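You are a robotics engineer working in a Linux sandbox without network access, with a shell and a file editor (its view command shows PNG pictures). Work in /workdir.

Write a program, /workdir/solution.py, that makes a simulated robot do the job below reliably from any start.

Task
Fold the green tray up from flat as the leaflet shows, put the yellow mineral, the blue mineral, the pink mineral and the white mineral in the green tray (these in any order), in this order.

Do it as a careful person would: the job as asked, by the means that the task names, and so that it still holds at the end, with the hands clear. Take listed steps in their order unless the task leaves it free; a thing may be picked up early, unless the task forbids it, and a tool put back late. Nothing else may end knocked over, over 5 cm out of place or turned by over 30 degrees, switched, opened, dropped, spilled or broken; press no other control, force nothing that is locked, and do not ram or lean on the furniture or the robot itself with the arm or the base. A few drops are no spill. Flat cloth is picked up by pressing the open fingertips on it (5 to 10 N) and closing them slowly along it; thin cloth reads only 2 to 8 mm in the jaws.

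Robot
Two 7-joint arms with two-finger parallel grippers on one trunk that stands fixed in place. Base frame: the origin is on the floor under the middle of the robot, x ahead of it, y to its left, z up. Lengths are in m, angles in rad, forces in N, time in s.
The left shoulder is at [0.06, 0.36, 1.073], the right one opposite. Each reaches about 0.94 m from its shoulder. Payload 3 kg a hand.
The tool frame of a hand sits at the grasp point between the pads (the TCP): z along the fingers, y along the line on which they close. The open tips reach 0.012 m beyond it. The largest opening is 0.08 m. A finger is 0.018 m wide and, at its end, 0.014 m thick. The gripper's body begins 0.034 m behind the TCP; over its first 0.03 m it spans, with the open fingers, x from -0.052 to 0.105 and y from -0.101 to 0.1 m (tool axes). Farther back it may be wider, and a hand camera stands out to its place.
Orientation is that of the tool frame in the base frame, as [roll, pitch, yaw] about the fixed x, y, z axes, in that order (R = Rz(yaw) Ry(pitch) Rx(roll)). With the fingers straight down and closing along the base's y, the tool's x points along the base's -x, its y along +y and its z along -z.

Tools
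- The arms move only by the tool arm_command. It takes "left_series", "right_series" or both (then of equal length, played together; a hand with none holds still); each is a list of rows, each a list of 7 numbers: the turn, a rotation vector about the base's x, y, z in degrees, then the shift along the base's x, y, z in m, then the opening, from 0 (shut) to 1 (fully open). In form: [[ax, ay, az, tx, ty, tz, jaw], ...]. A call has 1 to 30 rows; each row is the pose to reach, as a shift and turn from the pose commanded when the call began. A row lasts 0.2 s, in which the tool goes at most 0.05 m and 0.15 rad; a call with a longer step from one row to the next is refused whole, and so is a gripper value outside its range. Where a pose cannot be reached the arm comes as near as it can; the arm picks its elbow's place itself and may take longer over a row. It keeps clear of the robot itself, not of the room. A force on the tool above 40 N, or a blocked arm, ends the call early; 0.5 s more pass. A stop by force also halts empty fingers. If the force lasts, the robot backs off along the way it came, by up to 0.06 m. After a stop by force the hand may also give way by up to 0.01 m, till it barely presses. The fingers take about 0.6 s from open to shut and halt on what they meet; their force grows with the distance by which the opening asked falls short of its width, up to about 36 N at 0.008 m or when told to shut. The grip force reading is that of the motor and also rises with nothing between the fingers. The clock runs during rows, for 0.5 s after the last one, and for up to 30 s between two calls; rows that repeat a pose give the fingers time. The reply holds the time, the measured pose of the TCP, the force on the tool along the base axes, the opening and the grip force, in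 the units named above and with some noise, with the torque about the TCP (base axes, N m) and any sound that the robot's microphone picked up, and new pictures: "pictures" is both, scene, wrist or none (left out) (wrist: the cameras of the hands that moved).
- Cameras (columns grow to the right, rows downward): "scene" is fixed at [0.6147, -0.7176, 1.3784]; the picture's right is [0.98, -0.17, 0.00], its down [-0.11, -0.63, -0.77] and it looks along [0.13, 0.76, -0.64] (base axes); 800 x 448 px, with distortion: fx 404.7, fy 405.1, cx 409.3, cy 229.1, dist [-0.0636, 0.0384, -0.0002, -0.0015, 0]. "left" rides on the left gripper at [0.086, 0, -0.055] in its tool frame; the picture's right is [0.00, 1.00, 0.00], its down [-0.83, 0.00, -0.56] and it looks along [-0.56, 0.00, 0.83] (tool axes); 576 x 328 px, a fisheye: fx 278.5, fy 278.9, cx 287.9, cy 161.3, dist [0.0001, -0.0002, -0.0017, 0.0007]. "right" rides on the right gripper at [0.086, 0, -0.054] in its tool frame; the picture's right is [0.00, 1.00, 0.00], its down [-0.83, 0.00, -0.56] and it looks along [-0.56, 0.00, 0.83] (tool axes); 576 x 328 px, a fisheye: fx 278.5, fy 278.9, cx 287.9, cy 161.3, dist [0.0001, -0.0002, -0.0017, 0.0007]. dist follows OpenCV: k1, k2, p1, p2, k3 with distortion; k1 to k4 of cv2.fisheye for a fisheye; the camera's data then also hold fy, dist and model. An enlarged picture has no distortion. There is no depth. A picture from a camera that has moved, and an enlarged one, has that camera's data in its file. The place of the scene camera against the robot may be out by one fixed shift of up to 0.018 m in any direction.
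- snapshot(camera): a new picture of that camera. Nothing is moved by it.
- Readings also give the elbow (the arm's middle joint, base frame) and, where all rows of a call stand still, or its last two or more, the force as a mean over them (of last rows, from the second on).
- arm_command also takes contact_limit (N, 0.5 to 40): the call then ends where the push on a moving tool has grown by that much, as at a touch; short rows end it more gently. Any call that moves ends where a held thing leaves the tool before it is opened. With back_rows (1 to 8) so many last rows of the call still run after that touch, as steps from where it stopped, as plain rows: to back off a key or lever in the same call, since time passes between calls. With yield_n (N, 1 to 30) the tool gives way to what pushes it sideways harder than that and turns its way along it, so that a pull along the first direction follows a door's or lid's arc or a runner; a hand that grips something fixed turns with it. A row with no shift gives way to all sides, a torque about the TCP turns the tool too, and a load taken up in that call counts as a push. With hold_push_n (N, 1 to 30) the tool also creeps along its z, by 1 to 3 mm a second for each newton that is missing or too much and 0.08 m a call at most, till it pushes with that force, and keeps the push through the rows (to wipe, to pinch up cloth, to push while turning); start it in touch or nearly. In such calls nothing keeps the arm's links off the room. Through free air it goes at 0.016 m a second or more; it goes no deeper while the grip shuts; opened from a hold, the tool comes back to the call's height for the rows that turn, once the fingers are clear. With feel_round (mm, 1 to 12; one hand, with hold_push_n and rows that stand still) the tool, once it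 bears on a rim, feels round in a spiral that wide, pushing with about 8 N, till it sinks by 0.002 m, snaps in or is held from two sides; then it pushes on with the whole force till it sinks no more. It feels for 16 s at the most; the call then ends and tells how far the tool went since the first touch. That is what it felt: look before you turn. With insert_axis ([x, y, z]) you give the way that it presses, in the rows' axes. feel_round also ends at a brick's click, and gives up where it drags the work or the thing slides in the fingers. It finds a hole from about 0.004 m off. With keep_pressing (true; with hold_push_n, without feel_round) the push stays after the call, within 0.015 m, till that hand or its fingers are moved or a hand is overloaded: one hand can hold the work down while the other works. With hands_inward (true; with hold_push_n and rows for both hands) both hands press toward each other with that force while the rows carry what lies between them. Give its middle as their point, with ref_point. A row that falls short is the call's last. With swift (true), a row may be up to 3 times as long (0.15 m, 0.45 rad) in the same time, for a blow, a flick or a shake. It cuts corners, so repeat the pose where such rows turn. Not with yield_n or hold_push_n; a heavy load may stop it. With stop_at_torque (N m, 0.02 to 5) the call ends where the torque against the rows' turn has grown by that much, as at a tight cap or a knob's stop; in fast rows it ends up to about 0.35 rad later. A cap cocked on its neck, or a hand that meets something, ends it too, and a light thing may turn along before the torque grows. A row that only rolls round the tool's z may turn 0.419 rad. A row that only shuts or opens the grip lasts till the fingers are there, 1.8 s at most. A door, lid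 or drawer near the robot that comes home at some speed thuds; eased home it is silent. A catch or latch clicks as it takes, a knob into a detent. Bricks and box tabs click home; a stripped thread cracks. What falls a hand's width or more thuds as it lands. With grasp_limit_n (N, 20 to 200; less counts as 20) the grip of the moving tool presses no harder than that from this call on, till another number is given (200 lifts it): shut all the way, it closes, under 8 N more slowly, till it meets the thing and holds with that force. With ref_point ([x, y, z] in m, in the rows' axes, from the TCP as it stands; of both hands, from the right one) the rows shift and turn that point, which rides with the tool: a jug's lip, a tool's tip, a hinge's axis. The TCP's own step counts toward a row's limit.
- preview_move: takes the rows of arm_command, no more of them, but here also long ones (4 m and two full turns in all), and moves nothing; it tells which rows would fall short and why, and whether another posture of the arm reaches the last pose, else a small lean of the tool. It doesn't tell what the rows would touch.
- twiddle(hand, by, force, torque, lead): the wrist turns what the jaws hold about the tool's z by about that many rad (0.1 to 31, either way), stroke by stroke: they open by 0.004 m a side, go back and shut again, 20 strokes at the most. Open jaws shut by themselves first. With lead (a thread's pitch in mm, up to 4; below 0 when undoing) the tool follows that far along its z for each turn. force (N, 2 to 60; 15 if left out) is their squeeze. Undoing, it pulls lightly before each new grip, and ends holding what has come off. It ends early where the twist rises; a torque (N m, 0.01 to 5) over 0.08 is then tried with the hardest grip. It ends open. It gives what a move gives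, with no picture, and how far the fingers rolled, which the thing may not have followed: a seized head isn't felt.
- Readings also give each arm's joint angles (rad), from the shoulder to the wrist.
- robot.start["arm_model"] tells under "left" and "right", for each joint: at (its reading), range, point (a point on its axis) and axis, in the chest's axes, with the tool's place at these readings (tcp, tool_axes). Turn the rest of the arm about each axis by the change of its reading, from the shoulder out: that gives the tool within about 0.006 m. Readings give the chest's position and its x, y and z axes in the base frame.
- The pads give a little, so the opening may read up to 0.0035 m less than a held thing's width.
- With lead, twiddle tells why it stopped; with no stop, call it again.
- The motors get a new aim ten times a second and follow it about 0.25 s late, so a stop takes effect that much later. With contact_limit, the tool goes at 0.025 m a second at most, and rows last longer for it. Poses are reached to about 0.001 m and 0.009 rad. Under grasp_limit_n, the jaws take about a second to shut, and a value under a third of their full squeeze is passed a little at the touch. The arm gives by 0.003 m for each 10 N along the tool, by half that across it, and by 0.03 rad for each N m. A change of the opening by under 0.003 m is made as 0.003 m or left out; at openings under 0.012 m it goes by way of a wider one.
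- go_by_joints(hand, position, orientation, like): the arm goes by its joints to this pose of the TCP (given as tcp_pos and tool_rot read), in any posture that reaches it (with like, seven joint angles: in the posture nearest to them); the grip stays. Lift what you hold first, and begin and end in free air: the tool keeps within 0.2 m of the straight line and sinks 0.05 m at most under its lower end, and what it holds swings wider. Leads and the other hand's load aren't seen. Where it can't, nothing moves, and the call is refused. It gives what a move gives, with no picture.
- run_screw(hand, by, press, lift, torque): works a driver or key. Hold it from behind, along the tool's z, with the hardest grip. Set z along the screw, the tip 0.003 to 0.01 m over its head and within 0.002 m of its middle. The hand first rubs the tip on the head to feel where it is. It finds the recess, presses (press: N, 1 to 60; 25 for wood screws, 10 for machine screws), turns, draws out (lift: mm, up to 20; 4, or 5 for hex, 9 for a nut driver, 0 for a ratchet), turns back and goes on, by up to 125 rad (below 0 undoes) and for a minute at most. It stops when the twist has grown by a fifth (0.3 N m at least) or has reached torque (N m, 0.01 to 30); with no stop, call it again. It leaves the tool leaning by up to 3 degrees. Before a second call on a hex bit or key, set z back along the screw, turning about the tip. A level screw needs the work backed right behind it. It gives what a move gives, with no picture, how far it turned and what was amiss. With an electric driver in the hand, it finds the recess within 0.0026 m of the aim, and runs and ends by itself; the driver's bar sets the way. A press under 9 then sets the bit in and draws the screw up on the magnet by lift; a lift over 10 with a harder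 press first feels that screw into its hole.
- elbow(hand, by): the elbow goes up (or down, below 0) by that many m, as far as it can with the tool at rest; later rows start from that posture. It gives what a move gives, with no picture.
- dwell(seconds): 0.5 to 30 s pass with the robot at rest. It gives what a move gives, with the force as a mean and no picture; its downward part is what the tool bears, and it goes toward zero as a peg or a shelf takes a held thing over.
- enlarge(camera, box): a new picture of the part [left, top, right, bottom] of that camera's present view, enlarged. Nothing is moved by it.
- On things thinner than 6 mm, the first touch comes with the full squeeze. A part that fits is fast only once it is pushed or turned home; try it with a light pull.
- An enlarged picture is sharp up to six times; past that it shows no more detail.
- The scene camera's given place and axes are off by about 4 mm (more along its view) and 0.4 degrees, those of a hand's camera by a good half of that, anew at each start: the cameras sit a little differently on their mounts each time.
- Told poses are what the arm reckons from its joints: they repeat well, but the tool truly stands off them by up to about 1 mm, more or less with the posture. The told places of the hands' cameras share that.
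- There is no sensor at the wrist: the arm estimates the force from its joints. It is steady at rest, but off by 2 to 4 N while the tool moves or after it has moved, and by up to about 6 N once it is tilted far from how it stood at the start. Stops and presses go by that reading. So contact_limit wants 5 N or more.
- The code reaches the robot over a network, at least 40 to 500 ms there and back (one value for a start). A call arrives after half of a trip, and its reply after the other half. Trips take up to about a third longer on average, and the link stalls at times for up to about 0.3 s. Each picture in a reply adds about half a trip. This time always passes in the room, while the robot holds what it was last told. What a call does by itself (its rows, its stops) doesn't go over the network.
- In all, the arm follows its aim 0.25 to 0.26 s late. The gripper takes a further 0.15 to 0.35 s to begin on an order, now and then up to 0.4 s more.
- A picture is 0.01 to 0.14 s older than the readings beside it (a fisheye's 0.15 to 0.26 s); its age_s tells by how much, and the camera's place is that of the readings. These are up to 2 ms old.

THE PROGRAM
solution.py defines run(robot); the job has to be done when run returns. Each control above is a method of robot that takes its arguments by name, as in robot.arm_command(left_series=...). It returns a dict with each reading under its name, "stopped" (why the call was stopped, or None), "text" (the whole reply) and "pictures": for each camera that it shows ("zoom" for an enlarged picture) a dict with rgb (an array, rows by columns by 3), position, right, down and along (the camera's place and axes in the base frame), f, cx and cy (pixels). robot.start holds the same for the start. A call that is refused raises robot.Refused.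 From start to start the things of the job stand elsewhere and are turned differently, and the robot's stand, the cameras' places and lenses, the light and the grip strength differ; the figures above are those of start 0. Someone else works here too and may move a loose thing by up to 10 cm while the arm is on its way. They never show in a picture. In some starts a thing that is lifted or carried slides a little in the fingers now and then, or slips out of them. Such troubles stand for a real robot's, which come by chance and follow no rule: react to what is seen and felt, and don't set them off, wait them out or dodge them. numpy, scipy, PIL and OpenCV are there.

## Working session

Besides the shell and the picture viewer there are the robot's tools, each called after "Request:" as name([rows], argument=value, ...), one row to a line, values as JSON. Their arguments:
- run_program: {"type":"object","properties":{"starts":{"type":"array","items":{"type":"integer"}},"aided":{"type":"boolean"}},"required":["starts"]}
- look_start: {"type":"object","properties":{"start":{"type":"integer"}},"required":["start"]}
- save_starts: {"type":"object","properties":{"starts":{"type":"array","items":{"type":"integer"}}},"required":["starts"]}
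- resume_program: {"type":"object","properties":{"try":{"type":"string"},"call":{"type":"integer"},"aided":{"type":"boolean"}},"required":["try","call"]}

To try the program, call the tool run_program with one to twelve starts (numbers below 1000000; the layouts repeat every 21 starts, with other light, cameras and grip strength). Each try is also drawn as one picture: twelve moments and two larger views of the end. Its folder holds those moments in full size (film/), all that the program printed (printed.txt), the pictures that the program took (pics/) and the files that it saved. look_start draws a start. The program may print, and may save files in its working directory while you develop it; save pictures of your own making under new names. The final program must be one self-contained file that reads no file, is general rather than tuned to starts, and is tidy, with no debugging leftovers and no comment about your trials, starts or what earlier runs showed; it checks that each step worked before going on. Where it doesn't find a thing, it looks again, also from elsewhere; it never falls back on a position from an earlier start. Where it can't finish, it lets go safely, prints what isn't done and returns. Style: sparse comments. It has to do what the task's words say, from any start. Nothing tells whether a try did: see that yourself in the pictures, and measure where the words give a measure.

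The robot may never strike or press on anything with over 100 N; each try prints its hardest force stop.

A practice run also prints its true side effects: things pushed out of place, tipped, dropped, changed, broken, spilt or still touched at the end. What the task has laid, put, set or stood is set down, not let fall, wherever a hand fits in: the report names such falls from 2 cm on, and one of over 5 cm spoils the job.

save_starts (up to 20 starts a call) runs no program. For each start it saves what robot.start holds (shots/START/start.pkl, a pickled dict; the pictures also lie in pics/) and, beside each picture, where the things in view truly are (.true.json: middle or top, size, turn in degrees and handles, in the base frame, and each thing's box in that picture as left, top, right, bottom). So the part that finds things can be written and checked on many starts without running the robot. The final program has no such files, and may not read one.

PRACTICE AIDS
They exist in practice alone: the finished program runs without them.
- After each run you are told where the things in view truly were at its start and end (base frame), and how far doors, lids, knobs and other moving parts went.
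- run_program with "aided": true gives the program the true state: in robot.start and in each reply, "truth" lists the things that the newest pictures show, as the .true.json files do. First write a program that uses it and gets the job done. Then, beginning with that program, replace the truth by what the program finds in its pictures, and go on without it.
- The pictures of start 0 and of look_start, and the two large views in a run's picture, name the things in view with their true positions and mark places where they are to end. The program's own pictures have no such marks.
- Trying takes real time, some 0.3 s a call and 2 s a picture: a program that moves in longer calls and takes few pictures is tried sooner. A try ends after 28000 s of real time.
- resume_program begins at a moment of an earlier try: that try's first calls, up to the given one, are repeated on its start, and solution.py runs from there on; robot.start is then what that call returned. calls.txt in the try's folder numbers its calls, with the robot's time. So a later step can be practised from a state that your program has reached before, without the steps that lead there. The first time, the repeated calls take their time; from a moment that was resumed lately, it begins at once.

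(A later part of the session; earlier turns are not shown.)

```bash
cd /workdir && cat src/e_fold.py src/f_minerals.py
```

```text
# ---------------------------------------------------------------- folding
# Card springs back, so each crease is bent far past square and held there.

TOE = (-FINGER_HALF, 0, TIP)
HOVER = 0.13
LIFT_V = -0.055
TURN_PER_METRE = 230


def standing(tray, u, v, azimuth, lean, gap):
    """Open fingertips stood on the flat card."""
    return hand_at(tray, (u, v, CARD), leaning(azimuth, lean), gap, (FINGER_HALF * (lean > 0), 0, TIP))


def hold_down(arms, side, pose, depth):
    arms.travel({side: [pose.raised(0.06), pose.raised(0.012)]}, step=0.016)
    arms.move({side: [pose.raised(-depth)]}, step=0.004)
    if arms.push(side) < 4 or arms.pose(side).place[2] > pose.place[2] + 0.008:
        raise Setback("the hand does not hold the card flat")


def under_flap(angle, lean, length, reach):
    """Where the toe goes for the finger to bear on a flap's free edge: outward from the hinge, and up."""
    edge = length * heading(angle) + CARD / 2 * ((0, 1) - heading(angle + 90))
    return edge - reach * heading(max(angle, 90 - lean))


def lifting(tray, side, angle, lean, hinge=HALF_U, length=WALL, extra=0):
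    """A shut hand that holds a long wall at an angle; extra makes up for the give of card and arm."""
    reach = np.interp(angle, (0, 50, 120), (0.026 if side == FRONT else 0.011, 0.011, 0.009))
    out, z = under_flap(angle, lean, length, reach)
    cos, sin = heading(angle)
    point = (side * (hinge + out - extra * sin), LIFT_V, z + extra * min(cos, 0))
    return hand_at(tray, point, leaning(90 + 90 * side, lean), 0.008, TOE)


def outward(tray, side, distance):
    return np.array([*heading(tray.yaw), 0]) * side * distance


def drag(arms, tray, goal):
    """One stroke with the fingertips on the blank. It turns with them only as it slides, so the stroke weaves."""
    shift, turn = goal.origin - tray.origin, goal.yaw - tray.yaw
    share = 1 / max(1, np.linalg.norm(shift) / 0.09, abs(turn) / 35)
    shift, turn = share * shift, share * turn
    spot = np.zeros(3)
    while arms.stretch(-1, tray.point(spot)) > 0.76 and spot[0] > -0.03:
        spot[0] -= 0.005
    legs = 4 * int(np.ceil(abs(turn) / 18 + 0.01))
    sway = np.sqrt(max((turn / TURN_PER_METRE) ** 2 - shift @ shift, 0)) / legs
    across = np.array([*heading(np.degrees(np.arctan2(shift[1], shift[0])) + 90), 0])
    way = [replace(tray, origin=tray.origin + shift * leg / legs + across * sway * heading(90 * leg)[1],
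                   yaw=tray.yaw + turn * leg / legs) for leg in range(legs + 1)]
    poses = [standing(place, *spot[:2], 0, 0, 0.066) for place in way]
    arms.travel({-1: [poses[0].raised(HOVER)]})
    hold_down(arms, -1, poses[0], 0.004)
    arms.move({-1: [pose.raised(-0.004) for pose in (*poses[1:], poses[-1])] + [poses[-1].raised(0.02)]}, step=0.006)
    return way[-1]


def crease_back_wall(arms, tray):
    """Pin the back wall and tip the rest of the blank up by the front wall, which overhangs the table."""
    def tipped(angle):
        return lifting(tray, FRONT, angle, np.interp(angle, (10, 45), (25, 42)), -HALF_U, 2 * HALF_U + WALL)

    pin, clear = standing(tray, 0.089, LIFT_V, 180, 8, 0.056), tipped(0).shifted(outward(tray, FRONT, 0.03))
    arms.travel({-1: [pin.raised(HOVER)], 1: [clear.raised(HOVER)]})
    hold_down(arms, -1, pin, 0.008)
    arms.travel({1: [clear.raised(0.05), clear]}, step=0.016)
    arms.move({1: [tipped(angle) for angle in (*range(0, 56, 5), 58, 58)]}, step=0.012)
    arms.wait(8)
    arms.move({1: [tipped(angle) for angle in range(55, -1, -5)] + [clear]}, step=0.02)
    arms.move({-1: [pin.raised(0.017), pin.raised(0.05).shifted(outward(tray, FRONT, 0.03))]}, step=0.01)
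    return tray.folded(WALL_AT[BACK], 28)


def raise_wall(arms, tray, side):
    """One hand holds the floor while the other, from under a long wall, folds it over."""
    def at(angle):
        lean = 25 if side == FRONT else np.interp(angle, (30, 90), (3, 25))
        return lifting(tray, side, angle, lean, extra=np.interp(angle, (30, 60, 136), (0, 0.003, 0.009)))

    def holding(u, lean):
        return standing(tray, -side * u, -0.005, 90 - 90 * side, lean, 0.056)

    worker, holder = -side, side
    first = int(max(tray.wall(side) - 5, 0 if side == FRONT else 20))
    fresh = side == FRONT and first < 20
    hold = holding(0.015, 5) if fresh else holding(0.035, 8) if side == FRONT else holding(0.03, 5)
    clear = at(first).shifted(outward(tray, side, 0.03 if side == FRONT else 0.015))
    arms.travel({worker: [clear.raised(HOVER)], holder: [hold.raised(HOVER)]})
    hold_down(arms, holder, hold, 0.01)
    arms.travel({worker: [clear.raised(0.05), clear]}, step=0.016)
    if fresh:
        # The first bend needs the holder near the crease, the rest needs it out of the way.
        arms.move({worker: [at(angle) for angle in (*range(0, 71, 5), 60, 45, 30, 20)]}, step=0.008)
        arms.move({holder: [hold.raised(0.012)]}, step=0.01)
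        first, hold = 20, holding(0.035, 8)
        arms.move({holder: [hold.raised(0.012), hold.raised(-0.01)]}, step=0.005)
    arms.move({worker: [at(angle) for angle in (*range(first, 136, 5), 136, 136)]}, step=0.008)
    arms.wait(10)
    arms.move({worker: [lifting(tray, side, angle, 25) for angle in range(130, 59, -10)]}, step=0.01)
    arms.move({hand: [arms.aim[hand].raised(0.06)] for hand in SIDES}, step=0.02)
    return tray.folded(WALL_AT[side], 81)


def pinching(tray, v, azimuth, gap):
    """Jaws either side of the upper part of the front wall."""
    cos, sin = heading(tray.wall(FRONT))
    point = (-HALF_U - 0.038 * cos, v, CARD / 2 + 0.038 * sin)
    return hand_at(tray, point, rot("y", tray.wall(FRONT) - 90) @ leaning(azimuth), gap, (0, 0, 0))


def pinch(arms, side, pose):
    arms.travel({side: [pose.backed(0.07), pose.backed(0.03)]})
    arms.move({side: [pose]}, step=0.012)
    if not 0.001 < arms.grip(side, 0) < 0.007:
        raise Setback("the jaws missed the wall")


def unpinch(arms, side, pose):
    arms.grip(side, pose.gap)
    arms.move({side: [pose.backed(0.07)]}, step=0.02)


def carry(arms, tray, goal):
    after = replace(tray, origin=goal.origin, yaw=goal.yaw)
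    start, end = (pinching(place, 0, -90, 0.032) for place in (tray, after))
    arms.travel({1: [start.backed(HOVER)]})
    pinch(arms, 1, start)
    arms.move({1: [start.opened(0).raised(0.012), end.opened(0).raised(0.012)]}, step=0.012, turn=0.08)
    arms.move({1: [end.opened(0)]}, step=0.005)
    unpinch(arms, 1, end)
    return after


def fold_ears(arms, tray, end, sides):
    """Swing the ears at one end in, with the other hand holding the floor."""
    def at(side, angle, clearance=0, z=0.026):
        c, s = heading(tray.wall(side))
        up, inward, along = np.array([side * c, 0, s]), np.array([-side * s, 0, c]), np.array([0, end, 0])
        cos, sin = heading(angle)
        ear, outside = cos * along + sin * inward, sin * along - cos * inward
        stand_off = CARD / 2 + 0.013 * abs(outside[0]) + FINGER_HALF * abs(outside[1]) + clearance
        point = np.array([side * HALF_U, end * EAR_V, 0]) + 0.03 * up + 0.034 * ear + stand_off * outside
        return hand_at(tray, (*point[:2], z), leaning(-90 * end, 12), 0)

    hold = standing(tray, 0, -end * 0.045, 90 * end, 0, 0.068)
    arms.travel({end: [at(sides[0], 0, 0.012, HOVER)], -end: [hold.raised(HOVER).shifted((0, -end * 0.06, 0))]})
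    hold_down(arms, -end, hold, 0.009)
    for side in sides:
        first = int(max(tray.ear(side, end) - 15, 0))
        arms.travel({end: [at(side, first, 0.012, 0.09)]})
        arms.move({end: [at(side, first, 0.012)]}, step=0.016)
        arms.move({end: [at(side, angle) for angle in (*range(first, 150, 5), 150)]}, step=0.008)
        arms.wait(10)
        arms.move({end: [at(side, angle) for angle in range(140, 59, -20)] + [at(side, 60, 0, 0.09)]}, step=0.015)
    arms.move({-end: [hold.raised(0.06)]}, step=0.02)
    return tray.folded([EAR_AT[side, end] for side in sides], 88)


def crease_end(arms, tray, end):
    """Lift the tray, slip a finger under an end flap, and set the tray down so that the flap stays up."""
    def at(angle, rise=0, away=0):
        out, z = under_flap(angle, 20, OUTER + RIM + INNER - np.interp(angle, (0, 30), (0, 0.002)), 0.016)
        return hand_at(tray, (0, end * (HALF_V + out + away), z + rise), leaning(-90 * end, 20), 0, TOE)

    lift, shares = 0.035, np.linspace(0, 1, 8)[1:]
    grip = pinching(tray, -end * 0.02, 90 * end, 0.032)
    shut = grip.opened(0)
    arms.travel({end: [at(0, HOVER, 0.025)], -end: [grip.backed(0.1)]})
    pinch(arms, -end, grip)
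    arms.move({-end: [shut.raised(lift)], end: [at(0, 0.06, 0.025)]}, step=0.015)
    arms.move({end: [at(0, lift, 0.02), at(0, lift)]}, step=0.01)
    arms.move({-end: [shut.raised(lift - (lift + 0.002) * share) for share in shares],
               end: [at(30 * share, lift * (1 - share)) for share in shares]}, step=0.01)
    arms.move({end: [at(angle) for angle in range(35, 76, 5)]}, step=0.01)
    arms.wait(5)
    arms.move({end: [at(angle) for angle in range(65, 14, -10)] + [at(15, 0.01, 0.02), at(15, 0.1, 0.02)]}, step=0.02)
    unpinch(arms, -end, grip)
    return tray.folded(END_AT[end], (35, 8, 1))


def forking(tray, end, v, z, lean, gap):
    """Jaws that close along the tray, with the inner jaw's tip at v and z."""
    return hand_at(tray, (0, end * v, z), rot("x", -end * lean) @ DOWN, gap, (0, -end * gap / 2, TIP))


def roll_end(arms, tray, end):
    """Take an end flap between the open jaws and roll it up, over the ears and down inside."""
    def at(outer, inner, lean):
        """The inner jaw on the inner wall, given the slopes of the outer and the inner wall."""
        point = ((HALF_V, CARD / 2) + 0.048 * heading(outer) + 0.006 * heading((outer + inner) / 2)
                 + 0.031 * heading(inner) + CARD / 2 * heading(inner - 90))
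        return forking(tray, end, *(point + 0.012 * heading(-lean) * ramp(inner + lean, 180, 150)), lean, 0.04)

    start = forking(tray, end, 0.205, 0.035, 5, 0.04)
    hold = standing(tray, 0, -end * 0.055, 90 * end, 0, 0.068)
    aside = hold.raised(HOVER).shifted((0, -end * 0.095, 0))
    arms.travel({end: [start.raised(0.1)], -end: [hold.raised(HOVER)]})
    hold_down(arms, -end, hold, 0.006)
    arms.travel({end: [start]}, step=0.016)
    for stage in ((25, 40, 5), (45, 65, 5), (65, 92, 10), (80, 115, 20), (88, 135, 25), (91, 155, 25),
                  (91, 175, 25), (91, 190, 22)):
        arms.move({end: [at(*stage)]}, step=0.008)
    arms.move({-end: [hold.raised(0.06), aside]}, step=0.02)
    for z, lean, gap in ((0.036, 12, 0.036), (0.026, 3, 0.032)):
        tuck(arms, tray, end, z, gap, lean)
    return latch_end(arms, tray, end)


def tuck(arms, tray, end, z, gap, lean=0):
    """Straddle an end wall with the outer jaw against it; the card shifting in the jaws does no harm."""
    width = max(gap, 0.011)
    pose = forking(tray, end, HALF_V + CARD / 2 - width * heading(lean)[0], z, lean, width).opened(gap)
    with suppress(LostHold):
        arms.move({end: [pose] * 3}, step=0.004)


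def latch_end(arms, tray, end):
    """Close the jaws on the rolled end, then press its rim with the palm till both tabs click home."""
    for z, gap in ((0.022, 0.025), (0.012, 0.025), (0.012, 0.018), (0.012, 0.0125), (0.003, 0.0125), (-0.001, 0.0125)):
        tuck(arms, tray, end, z, gap)
    for gap in (0, 0.014, 0, 0.014):
        tuck(arms, tray, end, -0.001, gap)
    tuck(arms, tray, end, 0.02, 0.02)
    arms.move({end: [arms.aim[end].opened(0.035)] * 2 + [arms.aim[end].opened(0.035).raised(0.06)]}, step=0.02)
    return tray.folded(END_AT[end], 90)


# ---------------------------------------------------------------- handling minerals

EASY_REACH = 0.785
GRIP_HEIGHT, CARRY_HEIGHT = 0.0055, 0.065

# Places in the tray: the middle pair, then the ends, where the jaws lie across the tray.
PLACES = ((0.027, 0), (-0.027, 0), (0, 0.05), (0, -0.05))


def gripping(arms, side, place, azimuth):
    """Open jaws either side of a mineral's base; toward a far one the hand leans, and takes its near part."""
    stretch = arms.stretch(side, place)
    lean = np.interp(stretch, (EASY_REACH, 0.82, 0.845, 0.865), (0, 10, 18, 21))
    short = np.interp(stretch, (0.84, 0.865), (0, 0.007))
    height = GRIP_HEIGHT + lean / 21 * 0.001
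    return hand_at(Frame(place, azimuth), (-short, 0, height), leaning(0, lean), 0.066)


def pick_up(arms, side, base, azimuth):
    """Grip a mineral and lift it; how the hand stood against it."""
    grip = gripping(arms, side, base.origin, azimuth)
    arms.travel({side: [grip.raised(0.05)]}, step=0.02)
    if arms.move({side: [grip]}, step=0.005, contact_limit=10):
        raise Setback("a finger came down on something")
    if not 0.028 < arms.grip(side, 0) < 0.056:
        raise Setback("the jaws missed it")
    arms.move({side: [grip.opened(0).raised(CARRY_HEIGHT)]}, step=0.012)
    return grip.opened(0)


def lower(arms, side, pose):
    """Carry the held mineral over and down; True if it then stands at the height of pose."""
    arms.travel({side: [replace(pose, place=np.array([*pose.place[:2], arms.aim[side].place[2]]))]},
                step=0.025, turn=0.12)
    if arms.gap(side) < 0.025:
        raise LostHold("it slipped out")
    arms.move({side: [pose.raised(-0.001)]}, step=0.005, contact_limit=7)
    return arms.pose(side).place[2] < pose.place[2] + 0.012


def release(arms, side):
    arms.grip(side, arms.gap(side) + 0.012)
    arms.move({side: [arms.aim[side].raised(0.07)]}, step=0.015)


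def move_mineral(arms, side, base, azimuth, goal):
    """Stand a mineral at the goal, or back where it was if something is in the way there."""
    grip = pick_up(arms, side, base, azimuth)
    turn = rot("z", goal.yaw - azimuth)
    there = Pose(goal.origin + turn @ (grip.place - base.origin), turn @ grip.axes, 0)
    stands = lower(arms, side, there)
    if not stands:
        arms.move({side: [replace(there, place=np.array([*there.place[:2], grip.place[2] + CARRY_HEIGHT]))]}, step=0.012)
        lower(arms, side, grip)
    release(arms, side)
    if not stands:
        raise Setback("something was in the way")
```

```bash
cd /workdir && cat src/g_job.py src/z_debug.py
```

```text
# ---------------------------------------------------------------- the job

# Boxes in the tray frame (u from, u to, half of v) that card and hands need to themselves.
BLANK_ROOM = ((-0.112, 0.112, 0.147), (-0.064, 0.064, 0.196))
WALL_ROOM = ((0, 0.23, 0.12),)
END_ROOM = ((-0.12, 0.12, 0.21), (-0.05, 0.05, 0.34))

# Shifts of both cameras, for further looks.
VANTAGES = ((0, 0), (0.12, 0), (0.1, 0.1), (-0.08, -0.08))


def distance_to(points, frame, boxes):
    u, v, _ = np.moveaxis(frame.local(points), -1, 0)
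    return np.min([np.hypot(np.maximum(np.maximum(low - u, u - high), 0), np.maximum(abs(v) - half, 0))
                   for low, high, half in boxes], axis=0)


def between(start, end):
    return [Frame(start.origin + share * (end.origin - start.origin), start.yaw + share * (end.yaw - start.yaw))
            for share in np.linspace(0, 1, 8)]


def is_near(frame, goal, distance, turn):
    return np.linalg.norm(frame.origin - goal.origin) < distance and abs(frame.yaw - goal.yaw) < turn


class Job:
    """Looks, does the first thing that is not yet done, and looks again."""

    def __init__(self, robot):
        self.arms = Arms(robot)
        self.mounts = dict.fromkeys(SIDES, np.zeros(6))
        self.table = self.tray = None
        self.views, self.minerals = [], {}
        self.clicks, self.attempts = Counter(), Counter()

    # Looking

    def view(self, side):
        return View(self.arms.picture(side), self.mounts[side])

    def survey(self, vantage):
        """Both hands go up and look down on the table."""
        arms, (ahead, apart) = self.arms, vantage
        routes = {}
        for side in SIDES:
            eye = (0.51 + ahead, -0.03 + side * (0.21 + apart), arms.shoulder[side][2] + 0.05)
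            end = camera_at(eye, 0, 65)
            routes[side] = [arms.aim[side].raised(np.clip(end.place[2] - 0.15 - arms.aim[side].place[2], 0, 0.1)), end]
        arms.travel(routes, pictures="wrist")
        return {side: self.view(side) for side in SIDES}

    def look(self, expected):
        """Find the tray and all four minerals, from other vantages too if need be."""
        self.views, tray, minerals = [], None, {}
        for vantage in VANTAGES:
            views = list(self.survey(vantage).values())
            self.views += views
            tray = tray or fit_tray(views, expected)
            minerals = {**find_minerals(views, self.table), **minerals}
            if tray and len(minerals) == len(COLOURS):
                self.tray, self.minerals = tray, minerals
                return
        lost = [f"the {colour} mineral" for colour in COLOURS if colour not in minerals] + ["the tray"] * (not tray)
        raise GiveUp(f"cannot find {' or '.join(lost)}")

    def feel_height(self, blank):
        """The table's height, from a touch on the blank."""
        pose = standing(blank, -0.02, 0, 0, 0, 0.056)
        self.arms.travel({-1: [pose.raised(HOVER)]})
        self.arms.travel({-1: [pose.raised(0.02)]}, step=0.012)
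        if not self.arms.move({-1: [pose.raised(-0.025)]}, step=0.002, contact_limit=6):
            raise Setback("the blank is not where it was seen")
        height = self.arms.pose(-1).place[2] - TIP - CARD
        self.arms.move({-1: [pose.raised(0.05)]}, step=0.02)
        return height

    def get_bearings(self, vantage):
        """Measure the table, and each camera against the blank."""
        rough = find_blank(list(self.survey(vantage).values()))
        if rough is None:
            raise Setback("the blank is not to be seen")
        rough = replace(rough, origin=np.array([*rough.origin[:2], self.feel_height(rough)]))
        views = self.survey(vantage)
        blank = fit_tray(list(views.values()), rough)
        if blank is None or not is_near(blank, rough, 0.02, 10):
            raise Setback("the blank has moved")
        pictures = {side: [views[side].picture] for side in SIDES}
        for side in SIDES:
            for azimuth, distance in ((-80 * side, 0.33), (20 * side, 0.27)):
                eye = blank.origin + distance * np.array([*heading(azimuth) * -heading(64)[0], heading(64)[1]])
                self.arms.travel({side: [camera_at(eye, azimuth, 64)], -side: [camera_at(views[-side].eye, 0, 65)]},
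                                 pictures="wrist")
                pictures[side].append(self.arms.picture(side))
        self.mounts = calibrate(pictures, blank)
        self.table = find_table({side: View(pictures[side][0], self.mounts[side]) for side in SIDES}, blank.origin)
        return blank

    # Where the work is done

    def station(self, depth, offset, yaw):
        middle = np.clip((self.table.left + self.table.right) / 2, -0.06, 0.06)
        return Frame(np.array([self.table.front + depth, middle + offset, self.table.top]), yaw)

    def edge_station(self):
        """Here a corner of the front wall overhangs the table, and the arms are side by side across the blank."""
        return self.station(0.066, 0.026, -55)

    def bench_station(self):
        return self.station(0.1, 0, 0)

    def walls_stand(self):
        tray = self.tray
        return min(tray.wall(FRONT), tray.wall(BACK)) > 70 or max(tray.end(end)[0] for end in SIDES) > 20

    def room(self, points):
        """How far points are from all that the rest of the folding will sweep."""
        tray, edge, bench = self.tray, self.edge_station(), self.bench_station()
        if self.walls_stand():
            stages = [(frame, BLANK_ROOM) for frame in between(tray, bench)] + [(bench, END_ROOM)]
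        else:
            stages = [(frame, BLANK_ROOM) for frame in between(tray, edge) + between(edge, bench)]
            stages += [(edge, WALL_ROOM), (bench, END_ROOM)]
        return np.min([distance_to(points, frame, boxes) for frame, boxes in stages], axis=0)

    # Minerals

    def hand_for(self, place):
        return min(SIDES, key=lambda side: self.arms.stretch(side, place))

    def others(self, colour):
        return np.array([place for other, place in self.minerals.items() if other != colour])

    def in_tray(self, colour):
        u, v, _ = self.tray.local(self.minerals[colour])
        return abs(u) < HALF_U - 0.01 and abs(v) < HALF_V - 0.015

    def is_far(self, colour):
        return self.arms.stretch(self.hand_for(self.minerals[colour]), self.minerals[colour]) > EASY_REACH + 0.005

    def take_aim(self, colour):
        """Look at a mineral from just above it; the hand, its base, and the best way to turn the jaws."""
        place = self.minerals[colour]
        side = self.hand_for(place)
        for _ in range(3):
            above = gripping(self.arms, side, place, 0).opened(OPENING).raised(0.085)
            self.arms.travel({side: [above.raised(0.04), above]}, pictures="wrist")
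            seen = find_minerals([self.view(side)], self.table).get(colour)
            if seen is None or np.linalg.norm(seen - place) > 0.13:
                break
            if np.linalg.norm(seen - place) < 0.03:
                base = fit_base(self.view(side), colour, seen)
                return side, base, self.jaw_azimuth(colour, side, base)
            place = seen
        raise Setback("it is not where it was seen")

    def jaw_azimuth(self, colour, side, base):
        """Square to the base if there is room for the fingers; far out, the hand must keep clear of the leaflet."""
        def cost(azimuth):
            fingers = Frame(base.origin, azimuth).point([(0, 0.043, 0), (0, -0.043, 0)])
            free = np.linalg.norm(fingers[:, None] - self.others(colour), axis=2).min() - 0.02
            free = min(free, distance_to(fingers, self.tray, ((-0.065, 0.065, 0.097),)).min())
            far = base.origin[0] > self.table.front + 0.24
            return (3000 * max(0.022 - free, 0) + abs(wrap(azimuth - base.yaw, 90))
                    + 0.05 * abs(azimuth) + 2 * far * max(abs(azimuth) - 25, 0))

        return min(np.arange(-90, 91, 2.0), key=cost)

    def park(self, colour):
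        """Stand a mineral on bare table, in easy reach and out of the way."""
        side, base, azimuth = self.take_aim(colour)
        table = self.table
        grid = Grid((table.front, table.right), (table.front + 0.29, table.left), table.top, 0.005)
        apart = np.linalg.norm(grid.points[:, :, None] - self.others(colour), axis=3).min(axis=2)
        stretch = self.arms.stretch(side, grid.points)
        score = np.minimum(np.minimum(self.room(grid.points) - 0.03, apart - 0.06), 0.025)
        score -= 0.02 * np.linalg.norm(grid.points - base.origin, axis=2)
        score[~table.holds(grid.points, 0.04) | (stretch > EASY_REACH - 0.015) | (grid.points[..., 1] * side < -0.1)] = -1
        best = np.unravel_index(score.argmax(), score.shape)
        if score[best] < -0.01:
            raise GiveUp(f"there is no free place for the {colour} mineral")
        move_mineral(self.arms, side, base, azimuth, Frame(grid.points[best], 0))
        return self.tray

    def stow(self, colour):
        """Stand a mineral on a free place in the tray."""
        side, base, azimuth = self.take_aim(colour)
        tray = self.tray
        places = [np.array([u, side * v, CARD]) for u, v in PLACES]
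        apart = [np.linalg.norm((tray.point(place) - self.others(colour))[:, :2], axis=1).min() for place in places]
        place = places[int(np.argmax(np.minimum(apart, 0.035)))]
        move_mineral(self.arms, side, base, azimuth, Frame(tray.point(place), tray.yaw - 90 * side * (place[1] != 0)))
        return tray

    # Folding

    def close_end(self, end):
        before = self.arms.clicks
        try:
            return roll_end(self.arms, self.tray, end)
        finally:
            self.clicks[end] += self.arms.clicks - before

    def is_closed(self, end):
        outer, rim, inner = self.tray.end(end)
        return outer > 78 and outer + rim + inner > 250

    def folding_step(self):
        """The next step of the leaflet, as what is to be done and how; None once the tray stands."""
        arms, tray = self.arms, self.tray
        if not self.walls_stand():
            edge = self.edge_station()
            if max(tray.wall(FRONT), tray.wall(BACK)) < 12 and not is_near(tray, edge, 0.008, 4):
                return "slide the blank to the table's edge", lambda: drag(arms, tray, edge)
            if tray.wall(BACK) < 18:
                return "crease the back wall", lambda: crease_back_wall(arms, tray)
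            if tray.wall(FRONT) <= 70:
                return "raise the front wall", lambda: raise_wall(arms, tray, FRONT)
            return "raise the back wall", lambda: raise_wall(arms, tray, BACK)
        open_ends = [end for end in SIDES if not self.is_closed(end)]
        if open_ends and not is_near(tray, self.bench_station(), 0.03, 8):
            return "set the tray square on the table", lambda: carry(arms, tray, self.bench_station())
        for end in open_ends:
            sides = [side for side in (FRONT, BACK) if tray.ear(side, end) < 65]
            if sides and tray.end(end)[0] < 10:
                return f"fold the {HAND[end]} ears in", lambda: fold_ears(arms, tray, end, sides)
        for end in open_ends:
            if tray.end(end)[0] < 22:
                return f"crease the {HAND[end]} end", lambda: crease_end(arms, tray, end)
            return f"roll the {HAND[end]} end in", lambda: self.close_end(end)
        return None

    def next_step(self):
        folding = self.folding_step()
        for colour in sorted(COLOURS, key=lambda colour: not self.is_far(colour)):
            if self.is_far(colour) or folding and self.room(self.minerals[colour]) < 0.025:
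                return f"move the {colour} mineral aside", lambda: self.park(colour)
        if folding:
            return folding
        for colour in COLOURS:
            if not self.in_tray(colour):
                return f"put the {colour} mineral in the tray", lambda: self.stow(colour)
        return None

    def let_go(self):
        """Ease the jaws open and draw the fingers out the way they point."""
        arms = self.arms
        for side in SIDES:
            pose = arms.pose(side)
            if pose.place[2] < arms.shoulder[side][2] - 0.15:
                with suppress(Setback):
                    arms.grip(side, min(pose.gap + 0.015, OPENING))
                with suppress(Setback):
                    arms.move({side: [arms.aim[side].backed(0.06)]}, step=0.012)

    def begin(self):
        for vantage in VANTAGES:
            try:
                return self.look(self.get_bearings(vantage))
            except Setback as trouble:
                print(f"While getting its bearings: {trouble}.")
                self.let_go()
        raise GiveUp("cannot find the blank on the table")

    def work(self):
        self.begin()
        while step := self.next_step():
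            name, action = step
            self.attempts[name] += 1
            if self.attempts[name] > (12 if name.startswith("slide") else 4):
                raise GiveUp(f"cannot {name}")
            try:
                expected = action()
            except Setback as trouble:
                print(f"Trying to {name}: {trouble}.")
                expected = self.tray
                self.let_go()
            self.look(expected)


def run(robot):
    job = Job(robot)
    try:
        job.work()
        print("The tray is folded and holds all four minerals.")
    except (GiveUp, Setback, robot.Refused) as reason:
        job.let_go()
        print(f"Not done: {reason}.")


# ---- development logging (not part of the final program)
import pickle, time as _time, traceback
_LOG = open('log.txt', 'w'); _TR = {}; _POSES = []; _STEP = ['start']; _LOOKS = []; _JOINTS = []
_FOLD = ['front wall', 'back wall', 'left front ear', 'left back ear', 'right front ear', 'right back ear', 'left outer wall', 'left wall top', 'left inner wall', 'right outer wall', 'right wall top', 'right inner wall']
def _log(*a): print(*a, file=_LOG); _LOG.flush()
def _upd(r):
    if r.get('truth'):
        for k in _FOLD: _TR.pop(k, None)
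    for t in r.get('truth') or []: _TR[t['name'].replace('green tray', '').strip() or 'tray'] = t
def _folds(): return ' '.join('%3.0f' % _TR[n]['now'] if n in _TR else '  -' for n in _FOLD)
class _Robot:
    def __init__(s, r): s.r = r; s.start = r.start; s.Refused = r.Refused; s.n = 0; _upd(r.start)
    def __getattr__(s, name):
        def call(**k):
            r = getattr(s.r, name)(**k); _upd(r); s.n += 1
            if 'time' in r and 'left_tcp_pos' in r:
                _JOINTS.append((s.n, r['left_joint angles'], r['right_joint angles'], r['left_elbow'], r['right_elbow']))
                o = '    #%d t=%.0f %s' % (s.n, r['time'], name[:5])
                for h in ('left', 'right'):
                    if h + '_series' in k: o += ' %s%d z=%.1f F=%.0f,%.0f,%.0f g=%.1f' % (h[0].upper(), len(k[h + '_series']), r[h + '_tcp_pos'][2] * 1e3 - 752, *r[h + '_wrist_force'], r[h + '_finger_gap'] * 1e3)
                x = [l for l in r['text'].split('\n') if not l.startswith(('time', 'left_', 'right_', 'chest', 'left joints', 'right joints', 'picture', 'stops so far'))]
                t = _TR.get('tray')
                _log(o, '|', _folds() if t else '', '@%.3f,%.3f,%.0f t%s' % (*t['centre'][:2], t['yaw'] + 90, t['tilt']) if t else '', ' / '.join(x).replace('hand out of reach, approached as far as the arm can', 'REACH').replace('the force on the tool ', '')[:120])
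            return r
        return call
_rows = Arms.rows
def _rows2(s, *a):
    for row in _rows(s, *a):
        j = _JOB[0]
        if j.tray is not None: _POSES.append((_STEP[0], j.tray.origin, j.tray.yaw, {k: (p.place, p.axes, p.gap) for k, p in row.items()}))
        yield row
Arms.rows = _rows2
_look = Job.look
def _look2(s, expected):
    t0 = _time.process_time()
    try: _look(s, expected)
    finally: _LOOKS.append(dict(step=_STEP[0], call=s.arms.robot.n, expected=(expected.origin, expected.yaw, expected.folds), truth=dict(_TR), mounts=s.mounts, table=tuple(s.table.__dict__.values())))
    T = s.tray; t = _TR.get('tray')
    o = 'LOOK views=%d cpu=%.1f %.4f,%.4f,%.1f est %s' % (len(s.views), _time.process_time() - t0, *T.origin[:2], T.yaw, ' '.join('%3.0f' % a for a in T.folds))
    if t:
        o += '\n     err %.1f,%.1f,%.1f true %s' % (*((T.origin - t['centre'])[:2] * 1e3), wrap(T.yaw - t['yaw'] - 90, 180), _folds())
        o += '  ' + ' '.join('%s(%.3f,%.3f|%.0f t%s)' % (c[0], *s.minerals[c][:2], np.linalg.norm((s.minerals[c] - _TR[c + ' mineral']['centre'])[:2]) * 1e3, _TR[c + ' mineral']['tilt']) for c in COLOURS if c + ' mineral' in _TR)
    else: o += '  ' + ' '.join('%s(%.3f,%.3f)' % (c[0], *s.minerals[c][:2]) for c in COLOURS)
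    _log(o)
Job.look = _look2
_next = Job.next_step
def _next2(s):
    if _STEP[0] == 'start': _log('TABLE', s.table, {k: np.round(v * [1e3, 1e3, 1e3, 1, 1, 1], 2).tolist() for k, v in s.mounts.items()})
    r = _next(s); _STEP[0] = r[0] if r else 'done'; _log('STEP', _STEP[0], 'after call', s.arms.robot.n, dict(s.clicks))
    if r and any(r[0].startswith(x) for x in _STOP): raise GiveUp('debug stop')
    return r
Job.next_step = _next2
_aim = Job.take_aim
def _aim2(s, colour):
    side, base, az = _aim(s, colour); m = _TR.get(colour + ' mineral')
    _log('AIM', colour, side, np.round(base.origin, 4), base.yaw, az, *([np.round((base.origin - m['centre'])[:2] * 1e3, 1), wrap(base.yaw - m['yaw'], 90)] if m else []))
    return side, base, az
Job.take_aim = _aim2
_JOB = [None]; _init = Job.__init__
def _init2(s, robot): _init(s, robot); _JOB[0] = s
Job.__init__ = _init2
_STOP = []
_run = run
def run(robot):
    try: _run(_Robot(robot))
    except Exception: _log(traceback.format_exc()); raise
    finally: pickle.dump((_POSES, _LOOKS, _JOINTS), open('dump.pkl', 'wb'))
```

```bash
cd /workdir && cat src/b_vision.py src/c_find.py
```

```text
# ---------------------------------------------------------------- pictures

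class View:
    """A hand camera's picture; mount corrects the camera's told place and axes."""

    def __init__(self, picture, mount=np.zeros(6)):
        self.picture = picture
        axes = np.array([picture["right"], picture["down"], picture["along"]], float)
        self.eye = np.asarray(picture["position"], float) + mount[:3] @ axes
        self.axes = rot("xyz", mount[3:]) @ axes

    def sample(self, points, image=None):
        """The image at a grid of points, and which of them are in sight."""
        picture = self.picture
        x, y, z = np.moveaxis((points - self.eye) @ self.axes.T, -1, 0)
        radius = np.hypot(x, y) + 1e-9
        angle = np.arctan2(radius, z)
        scale = angle * np.polyval([*picture["dist"][3::-1], 1], angle ** 2) / radius
        column = (picture["cx"] + picture["f"] * x * scale).astype(np.float32)
        row = (picture["cy"] + picture["fy"] * y * scale).astype(np.float32)
        height, width = picture["rgb"].shape[:2]
        fingers = (y * scale > 0.23) & ((abs(x * scale) > 0.28) | (y * scale > 0.5))
        seen = (angle < 1.02) & (column > 1) & (row > 1) & (column < width - 2) & (row < height - 2) & ~fingers
        image = picture["rgb"].astype(np.float32) if image is None else image
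        return cv2.remap(image, column, row, cv2.INTER_LINEAR), seen


class Grid:
    """A level raster; rows run along x and columns along y."""

    def __init__(self, low, high, z, cell):
        self.low, self.z, self.cell = np.asarray(low, float), z, cell
        x, y = np.meshgrid(*(np.arange(a, b, cell) for a, b in zip(low, high)), indexing="ij")
        self.points = np.dstack([x, y, np.full_like(x, z)])

    def cast(self, eye, points):
        """Where points appear on the raster from eye, as column and row."""
        hit = eye + (points - eye) * (self.z - eye[2]) / (points[..., 2:] - eye[2])
        return ((hit[..., :2] - self.low) / self.cell)[..., ::-1]


def blur(image, sigma):
    return cv2.GaussianBlur(image.astype(np.float32), (0, 0), sigma)


def greenness(rgb):
    """The share of each pixel that is green card; its outline lies midway between the colours on either side."""
    r, g, b = np.moveaxis(blur(rgb, 0.8), -1, 0)
    card = cv2.medianBlur((g - np.maximum(r, 0.85 * b) > 0.17 * g + 2).astype(np.uint8), 3)
    window = cv2.getStructuringElement(cv2.MORPH_ELLIPSE, (7, 7))
    low, high = cv2.erode(g - r, window), cv2.dilate(g - r, window)
    share = np.clip(2 * (g - r - low) / (high - low + 1e-3) - 0.5, 0, 1)
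    border = cv2.morphologyEx(card, cv2.MORPH_GRADIENT, np.ones((5, 5), np.uint8)) > 0
    return np.where(border, share, card).astype(np.float32)


def least_squares(residual, start, mean, spread, steps, rounds):
    """Gauss-Newton with finite differences and a normal prior on each unknown."""
    def stacked(x):
        return np.concatenate([residual(x), (x - mean) / spread])

    x, r = start, stacked(start)
    for _ in range(rounds):
        slope = np.array([stacked(x + step) - stacked(x - step) for step in np.diag(steps)]).T / 2
        move = -np.linalg.solve(slope.T @ slope, slope.T @ r) * steps
        trials = [(x + move * gain, stacked(x + move * gain)) for gain in (0.5, 1, 2)]
        best, best_r = min(trials, key=lambda trial: trial[1] @ trial[1])
        if best_r @ best_r > 0.999 * (r @ r):
            break
        x, r = best, best_r
    return x


# ---------------------------------------------------------------- the tray as seen

WALL_AT = {FRONT: 0, BACK: 1}
EAR_AT = {(FRONT, 1): 2, (BACK, 1): 3, (FRONT, -1): 4, (BACK, -1): 5}
END_AT = {1: slice(6, 9), -1: slice(9, 12)}
END_SHAPES = ((0, 0, 0), (15, 5, 1), (35, 8, 1), (55, 12, 5), (52, 30, 10), (52, 51, 59), (90, 90, 90))


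@dataclass(frozen=True)
class Tray(Frame):
    """The card's place and the angles of its twelve creases, 0 when flat."""
    folds: np.ndarray

    def wall(self, side):
        return self.folds[WALL_AT[side]]

    def ear(self, side, end):
        return self.folds[EAR_AT[side, end]]

    def end(self, end):
        return self.folds[END_AT[end]]

    def folded(self, where, angles):
        folds = self.folds.copy()
        folds[where] = angles
        return replace(self, folds=folds)

    def panels(self):
        """Outline, normal and bare upper edge of each panel, in the tray frame."""
        u, v, z = np.eye(3)
        reach_u, reach_v = HALF_U + CARD / 2, HALF_V + CARD / 2
        corners = np.array([(-1, -1, 0), (1, -1, 0), (1, 1, 0), (-1, 1, 0)])
        panels = [(corners * (reach_u, reach_v, 0) + z * CARD / 2, z, None)]
        for side in SIDES:
            c, s = heading(self.wall(side))
            hinge, up, inward = side * HALF_U * u + z * CARD / 2, side * c * u + s * z, c * z - side * s * u
            outline = hinge + np.array([(0, -EAR_V), (WALL, -EAR_V), (WALL, EAR_V), (0, EAR_V)]) @ [up, v]
            panels.append((outline, inward, outline[1:3] if s > 0.5 else None))
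            for end in SIDES:
                c, e = heading(self.ear(side, end))
                outline = hinge + end * EAR_V * v + EAR @ [up, end * c * v + e * inward]
                bare = s > 0.5 and self.end(end)[0] < 80
                panels.append((outline, c * inward - end * e * v, outline[1:4] if bare else None))
        for end in SIDES:
            hinge = end * HALF_V * v + z * CARD / 2
            sizes = ((OUTER, 0.0638, 0.0638), (RIM, 0.0597, 0.0597), (INNER, 0.0597, 0.057))
            for (length, near, far), angle in zip(sizes, np.cumsum(self.end(end))):
                c, s = heading(angle)
                along = end * c * v + s * z
                outline = hinge + np.array([(0, -near), (length, -far), (length, far), (0, near)]) @ [along, u]
                panels.append((outline, c * z - end * s * v, None))
                hinge = hinge + length * along
        return panels

    def draw(self, grid, eye, bare_edges=True):
        """The share of each cell that looks green from eye."""
        fine = 4
        rows, columns = grid.points.shape[:2]
        canvas = np.zeros((rows * fine, columns * fine), np.uint8)
        turn, local_eye = rot("z", self.yaw).T, self.local(eye)
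        faces, strips = [], []
        for outline, normal, edge in self.panels():
            half = normal * CARD / 2
            faces.append(outline + half * np.sign((local_eye - outline[0]) @ normal))
            if edge is not None and bare_edges:
                strips.append(np.vstack([edge + half, edge[::-1] - half]))
        for shapes, value in ((faces, 255), (strips, 0)):
            for shape in shapes:
                cells = (grid.cast(eye, self.origin + shape @ turn) + 0.5) * fine - 0.5
                cv2.fillPoly(canvas, [np.round(cells * 16).astype(np.int32)], value, shift=4)
        return cv2.resize(canvas, (columns, rows), interpolation=cv2.INTER_AREA).astype(np.float32) / 255


def around(tray, reach=0.25, cell=0.002):
    return Grid(tray.origin[:2] - reach, tray.origin[:2] + reach, tray.origin[2] + CARD, cell)


def steepness(view, grid):
    rays = grid.points - view.eye
    return (rays[..., 2] ** 2 / np.sum(rays ** 2, axis=2)).astype(np.float32)


def green_map(view, green, grid):
    """The eye, the green on the grid, and a weight that favours steep lines of sight."""
    cells, seen = view.sample(grid.points, green)
    return view.eye, cells, seen * steepness(view, grid)


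def green_maps(views, grid):
    return [green_map(view, greenness(view.picture["rgb"]), grid) for view in views]


def mismatch(tray, grid, maps, sigma):
    step = max(1, int(sigma))
    return np.concatenate([blur((tray.draw(grid, eye) - green) * seen, sigma)[::step, ::step].ravel() * step
                           for eye, green, seen in maps])


def search_tray(views, tray, turns):
    """The best coarse place for the tray as it is folded, within 0.2 m."""
    near, wide = around(tray, 0.24, 0.005), around(tray, 0.44, 0.005)
    votes = [(eye, ((2 * green - 1) * seen).astype(np.float32)) for eye, green, seen in green_maps(views, wide)]
    found = []
    for turn in turns:
        trial = replace(tray, yaw=tray.yaw + turn)
        score = sum(cv2.matchTemplate(vote, trial.draw(near, eye), cv2.TM_CCORR) for eye, vote in votes)
        shift = wide.low + np.array(np.unravel_index(score.argmax(), score.shape)) * wide.cell - near.low
        found.append((score.max(), replace(trial, origin=trial.origin + [*shift, 0])))
    return max(found, key=lambda pair: pair[0])[1]


def choose_folds(tray, grid, maps):
    """Try each crease at the angles at which card comes to rest."""
    options = [(at, (0, 24, 45, 65, 84)) for at in WALL_AT.values()]
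    options += [(at, END_SHAPES) for at in END_AT.values()]
    options += [(EAR_AT[side, end], (0, 25, 50, 72, 92, 110)) for side, end in EAR_AT]
    for where, angles in options:
        trials = [tray] + [tray.folded(where, angle) for angle in angles]
        costs = [np.sum(mismatch(trial, grid, maps, 1) ** 2) for trial in trials]
        costs[0] -= 3
        tray = trials[int(np.argmin(costs))]
    return tray


def refine_tray(tray, grid, maps, sigma):
    loose = np.flatnonzero(tray.folds > 0)

    def unpack(x):
        return replace(tray.folded(loose, x[3:]), origin=np.array([x[0], x[1], tray.origin[2]]), yaw=x[2])

    start = np.array([*tray.origin[:2], tray.yaw, *tray.folds[loose]])
    spread = np.array([1, 1, 100] + [6] * len(loose))
    steps = np.array([0.0005, 0.0005, 0.2] + [1] * len(loose)) * sigma
    return unpack(least_squares(lambda x: mismatch(unpack(x), grid, maps, sigma), start, start, spread, steps, 6))


def fit_tray(views, expected, turns=range(-40, 41, 8)):
    """The tray's place and folds, or None where the pictures do not bear the model out."""
    tray = search_tray(views, expected, turns)
    grid = around(tray)
    maps = green_maps(views, grid)
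    for sigma in (3, 1):
        tray = refine_tray(choose_folds(tray, grid, maps), grid, maps, sigma)
    drawn = [(tray.draw(grid, eye) * seen, green) for eye, green, seen in maps]
    area = sum(shape.sum() for shape, _ in drawn)
    agreed = sum((shape * green).sum() for shape, green in drawn)
    return tray if area * grid.cell ** 2 > 0.015 and agreed > 0.7 * area else None


def calibrate(pictures, blank):
    """Each hand camera's offset on its mount, from pictures of the flat blank taken from several sides."""
    grid = around(blank)
    greens = {side: [greenness(picture["rgb"]) for picture in pictures[side]] for side in SIDES}

    def residual(x):
        trial = replace(blank, origin=np.array([x[0], x[1], blank.origin[2]]), yaw=x[2])
        maps = [green_map(View(picture, mount), green, grid) for side, mount in zip(SIDES, x[3:].reshape(2, 6))
                for picture, green in zip(pictures[side], greens[side])]
        return mismatch(trial, grid, maps, 1)

    start = np.array([*blank.origin[:2], blank.yaw] + [0] * 12)
    spread = np.array([1, 1, 100] + ([0.002, 0.002, 0.004] + [0.15] * 3) * 2)
    steps = np.array([0.0005, 0.0005, 0.2] + ([0.0005] * 3 + [0.1] * 3) * 2)
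    return dict(zip(SIDES, least_squares(residual, start, start, spread, steps, 3)[3:].reshape(2, 6)))


# ---------------------------------------------------------------- the table and the minerals as seen

@dataclass(frozen=True)
class Table:
    top: float
    front: float
    right: float
    left: float

    def holds(self, points, margin):
        x, y = points[..., 0], points[..., 1]
        return (x > self.front + margin) & (y > self.right + margin) & (y < self.left - margin)


def ramp(value, zero, one):
    return np.clip((value - zero) / (one - zero), 0, 1)


def ring_mean(image, grid, inner, outer):
    reach = int(outer / grid.cell) + 1
    radius = np.hypot(*np.mgrid[-reach:reach + 1, -reach:reach + 1]) * grid.cell
    kernel = ((radius >= inner) & (radius <= outer)).astype(np.float32)
    return cv2.filter2D(image.astype(np.float32), -1, kernel / kernel.sum())


def find_blank(views):
    """The flat blank, at the height at which two views agree on its green."""
    greens = [greenness(view.picture["rgb"]) for view in views]

    def shared(z):
        grid = Grid((0.35, -0.5), (1.0, 0.5), z, 0.005)
        (_, a, seen_a), (_, b, seen_b) = (green_map(view, green, grid) for view, green in zip(views, greens))
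        both = (seen_a > 0) & (seen_b > 0)
        return np.sum(a * b * both) / (np.sum(np.maximum(a, b) * both) + 100), grid, a * b * both

    _, grid, green = max((shared(z) for z in np.arange(0.6, 0.9, 0.003)), key=lambda found: found[0])
    middle = grid.points[np.unravel_index(blur(green, 12).argmax(), green.shape)] - (0, 0, CARD)
    return fit_tray(views, Tray(middle, 0, np.zeros(12)), range(-88, 90, 8))


def find_edge(view, start, outward, half):
    """Where the table top ends: at the first strong line met on the way out from start."""
    way = start + np.arange(0.1, 0.6, 0.002)[:, None] * outward
    rgb, seen = view.sample(way[:, None] + np.arange(-half, half, 0.002)[:, None] * np.cross(outward, (0, 0, 1)))
    tone = np.log(rgb + 12)
    both = seen[4:] & seen[:-4]
    change = np.ma.median(np.ma.masked_array(tone[4:] - tone[:-4], np.dstack([~both] * 3)), axis=1)
    strength = abs(change.filled(0)).max(axis=1) * (both.mean(axis=1) > 0.4)
    first = np.argmax(strength > 0.15)
    if strength[first] <= 0.15:
        raise Setback("an edge of the table is not to be seen")
    return way[2 + first + strength[first:first + 5].argmax()]


def find_table(views, middle):
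    x, y, _ = np.eye(3)
    front = np.mean([find_edge(views[side], middle, -x, 0.3)[0] for side in SIDES])
    left, right = (find_edge(views[side], middle, side * y, 0.12)[1] for side in SIDES)
    return Table(middle[2], front, right, left)


def crystal_colours(rgb):
    """For each mineral, how far each pixel has its colour."""
    r, g, b = np.moveaxis(blur(np.log(rgb + 4), 1), -1, 0)
    return {"yellow": ramp(g - b - 1.3 * abs(r - g), 0.25, 0.55) * ramp(r - g, -0.15, 0),
            "blue": ramp(b - g, 0.12, 0.35) * ramp(r - g, 0.35, 0.2),
            "pink": ramp(r - g - 1.5 * np.maximum(g - b, 0), 0.3, 0.55),
            "white": ramp(np.hypot(r - g - 0.07, g - b - 0.07), 0.26, 0.14) * ramp(g, 2.9, 3.5)}


def facets(rgb, grid):
    """How far edges of all directions meet round each cell, as they do in crystals but not in glare."""
    tone = blur(np.log(rgb[..., 1] + 12), 0.6)
    across, down = cv2.Sobel(tone, -1, 1, 0) / 8, cv2.Sobel(tone, -1, 0, 1) / 8
    size = across ** 2 + down ** 2 + 0.1 ** 2
    found = 1
    for ring in ((0, 0.014), (0.014, 0.028)):
        aa, dd, ad = (ring_mean(part / size, grid, *ring) for part in (across ** 2, down ** 2, across * down))
        found = found * np.maximum(aa + dd - np.hypot(aa - dd, 2 * ad), 0)
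    return np.sqrt(found)


def find_minerals(views, table):
    """The rough place of each mineral that is in sight."""
    grid = Grid((table.front, table.right), (table.front + 0.5, table.left), table.top + 0.02, 0.002)
    scores, weights = dict.fromkeys(COLOURS, 0), 0.01
    for view in views:
        rgb, seen = view.sample(grid.points)
        weight = (ring_mean(seen, grid, 0, 0.022) > 0.95) * steepness(view, grid) ** 2
        weights = weights + weight
        for colour, match in crystal_colours(rgb).items():
            if colour == "white":
                score = 1.7 * ring_mean(match, grid, 0, 0.014) ** 2 * facets(rgb, grid)
            else:
                score = ring_mean(match, grid, 0, 0.018) - ring_mean(match, grid, 0.03, 0.045)
            scores[colour] = scores[colour] + weight * score
    found, free = {}, table.holds(grid.points, 0.015)
    for colour in COLOURS:
        score = blur(scores[colour] / weights, 2) * free
        best = np.unravel_index(score.argmax(), score.shape)
        if score[best] > 0.4:
            found[colour] = np.array([*grid.points[best][:2], table.top])
            free &= np.linalg.norm(grid.points - grid.points[best], axis=2) > 0.03
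    return found


def fit_base(view, colour, place):
    """The place and turn of a mineral's black base, from a close look."""
    wide, near = (Grid(place[:2] - reach, place[:2] + reach, place[2] + BASE_HEIGHT, 0.0007) for reach in (0.07, 0.05))
    rgb, seen = view.sample(wide.points)

    def outline(points):
        canvas = np.zeros(near.points.shape[:2], np.float32)
        hull = cv2.convexHull(np.round(near.cast(view.eye, points) * 16).astype(np.int32))
        return cv2.fillConvexPoly(canvas, hull, 1, shift=4)

    dome = outline(place + [(*heading(a) * radius, z) for a in range(0, 360, 15) for radius, z in DOME])
    crystals = cv2.matchTemplate(crystal_colours(rgb)[colour], blur(dome, 2) - blur(dome, 6), cv2.TM_CCORR)
    crystals = crystals / np.maximum(blur(dome, 2) - blur(dome, 6), 0).sum()
    warmth = np.log(np.maximum(blur(rgb[..., 0] - 0.6 * rgb[..., 2], 1), 0) + 5)
    unlabelled = cv2.morphologyEx(warmth, cv2.MORPH_OPEN, np.ones((9, 9), np.uint8))
    contrast = np.tanh((blur(unlabelled, 4) - unlabelled) / 0.3) * seen
    box = np.array(list(product((-BASE_HALF, BASE_HALF), (-BASE_HALF, BASE_HALF), (0, BASE_HEIGHT))))
    found = []
    for yaw in range(-45, 45, 3):
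        base = outline(Frame(place, yaw).point(box))
        rim = (blur(base, 1) - blur(base, 4)) * (blur(dome, 1.5) < 0.2)
        score = cv2.matchTemplate(contrast.astype(np.float32), rim, cv2.TM_CCORR) / 120 + crystals
        shift = wide.low + np.array(np.unravel_index(score.argmax(), score.shape)) * wide.cell - near.low
        found.append((score.max(), Frame(place + [*shift, 0], yaw)))
    return max(found, key=lambda pair: pair[0])[1]
```

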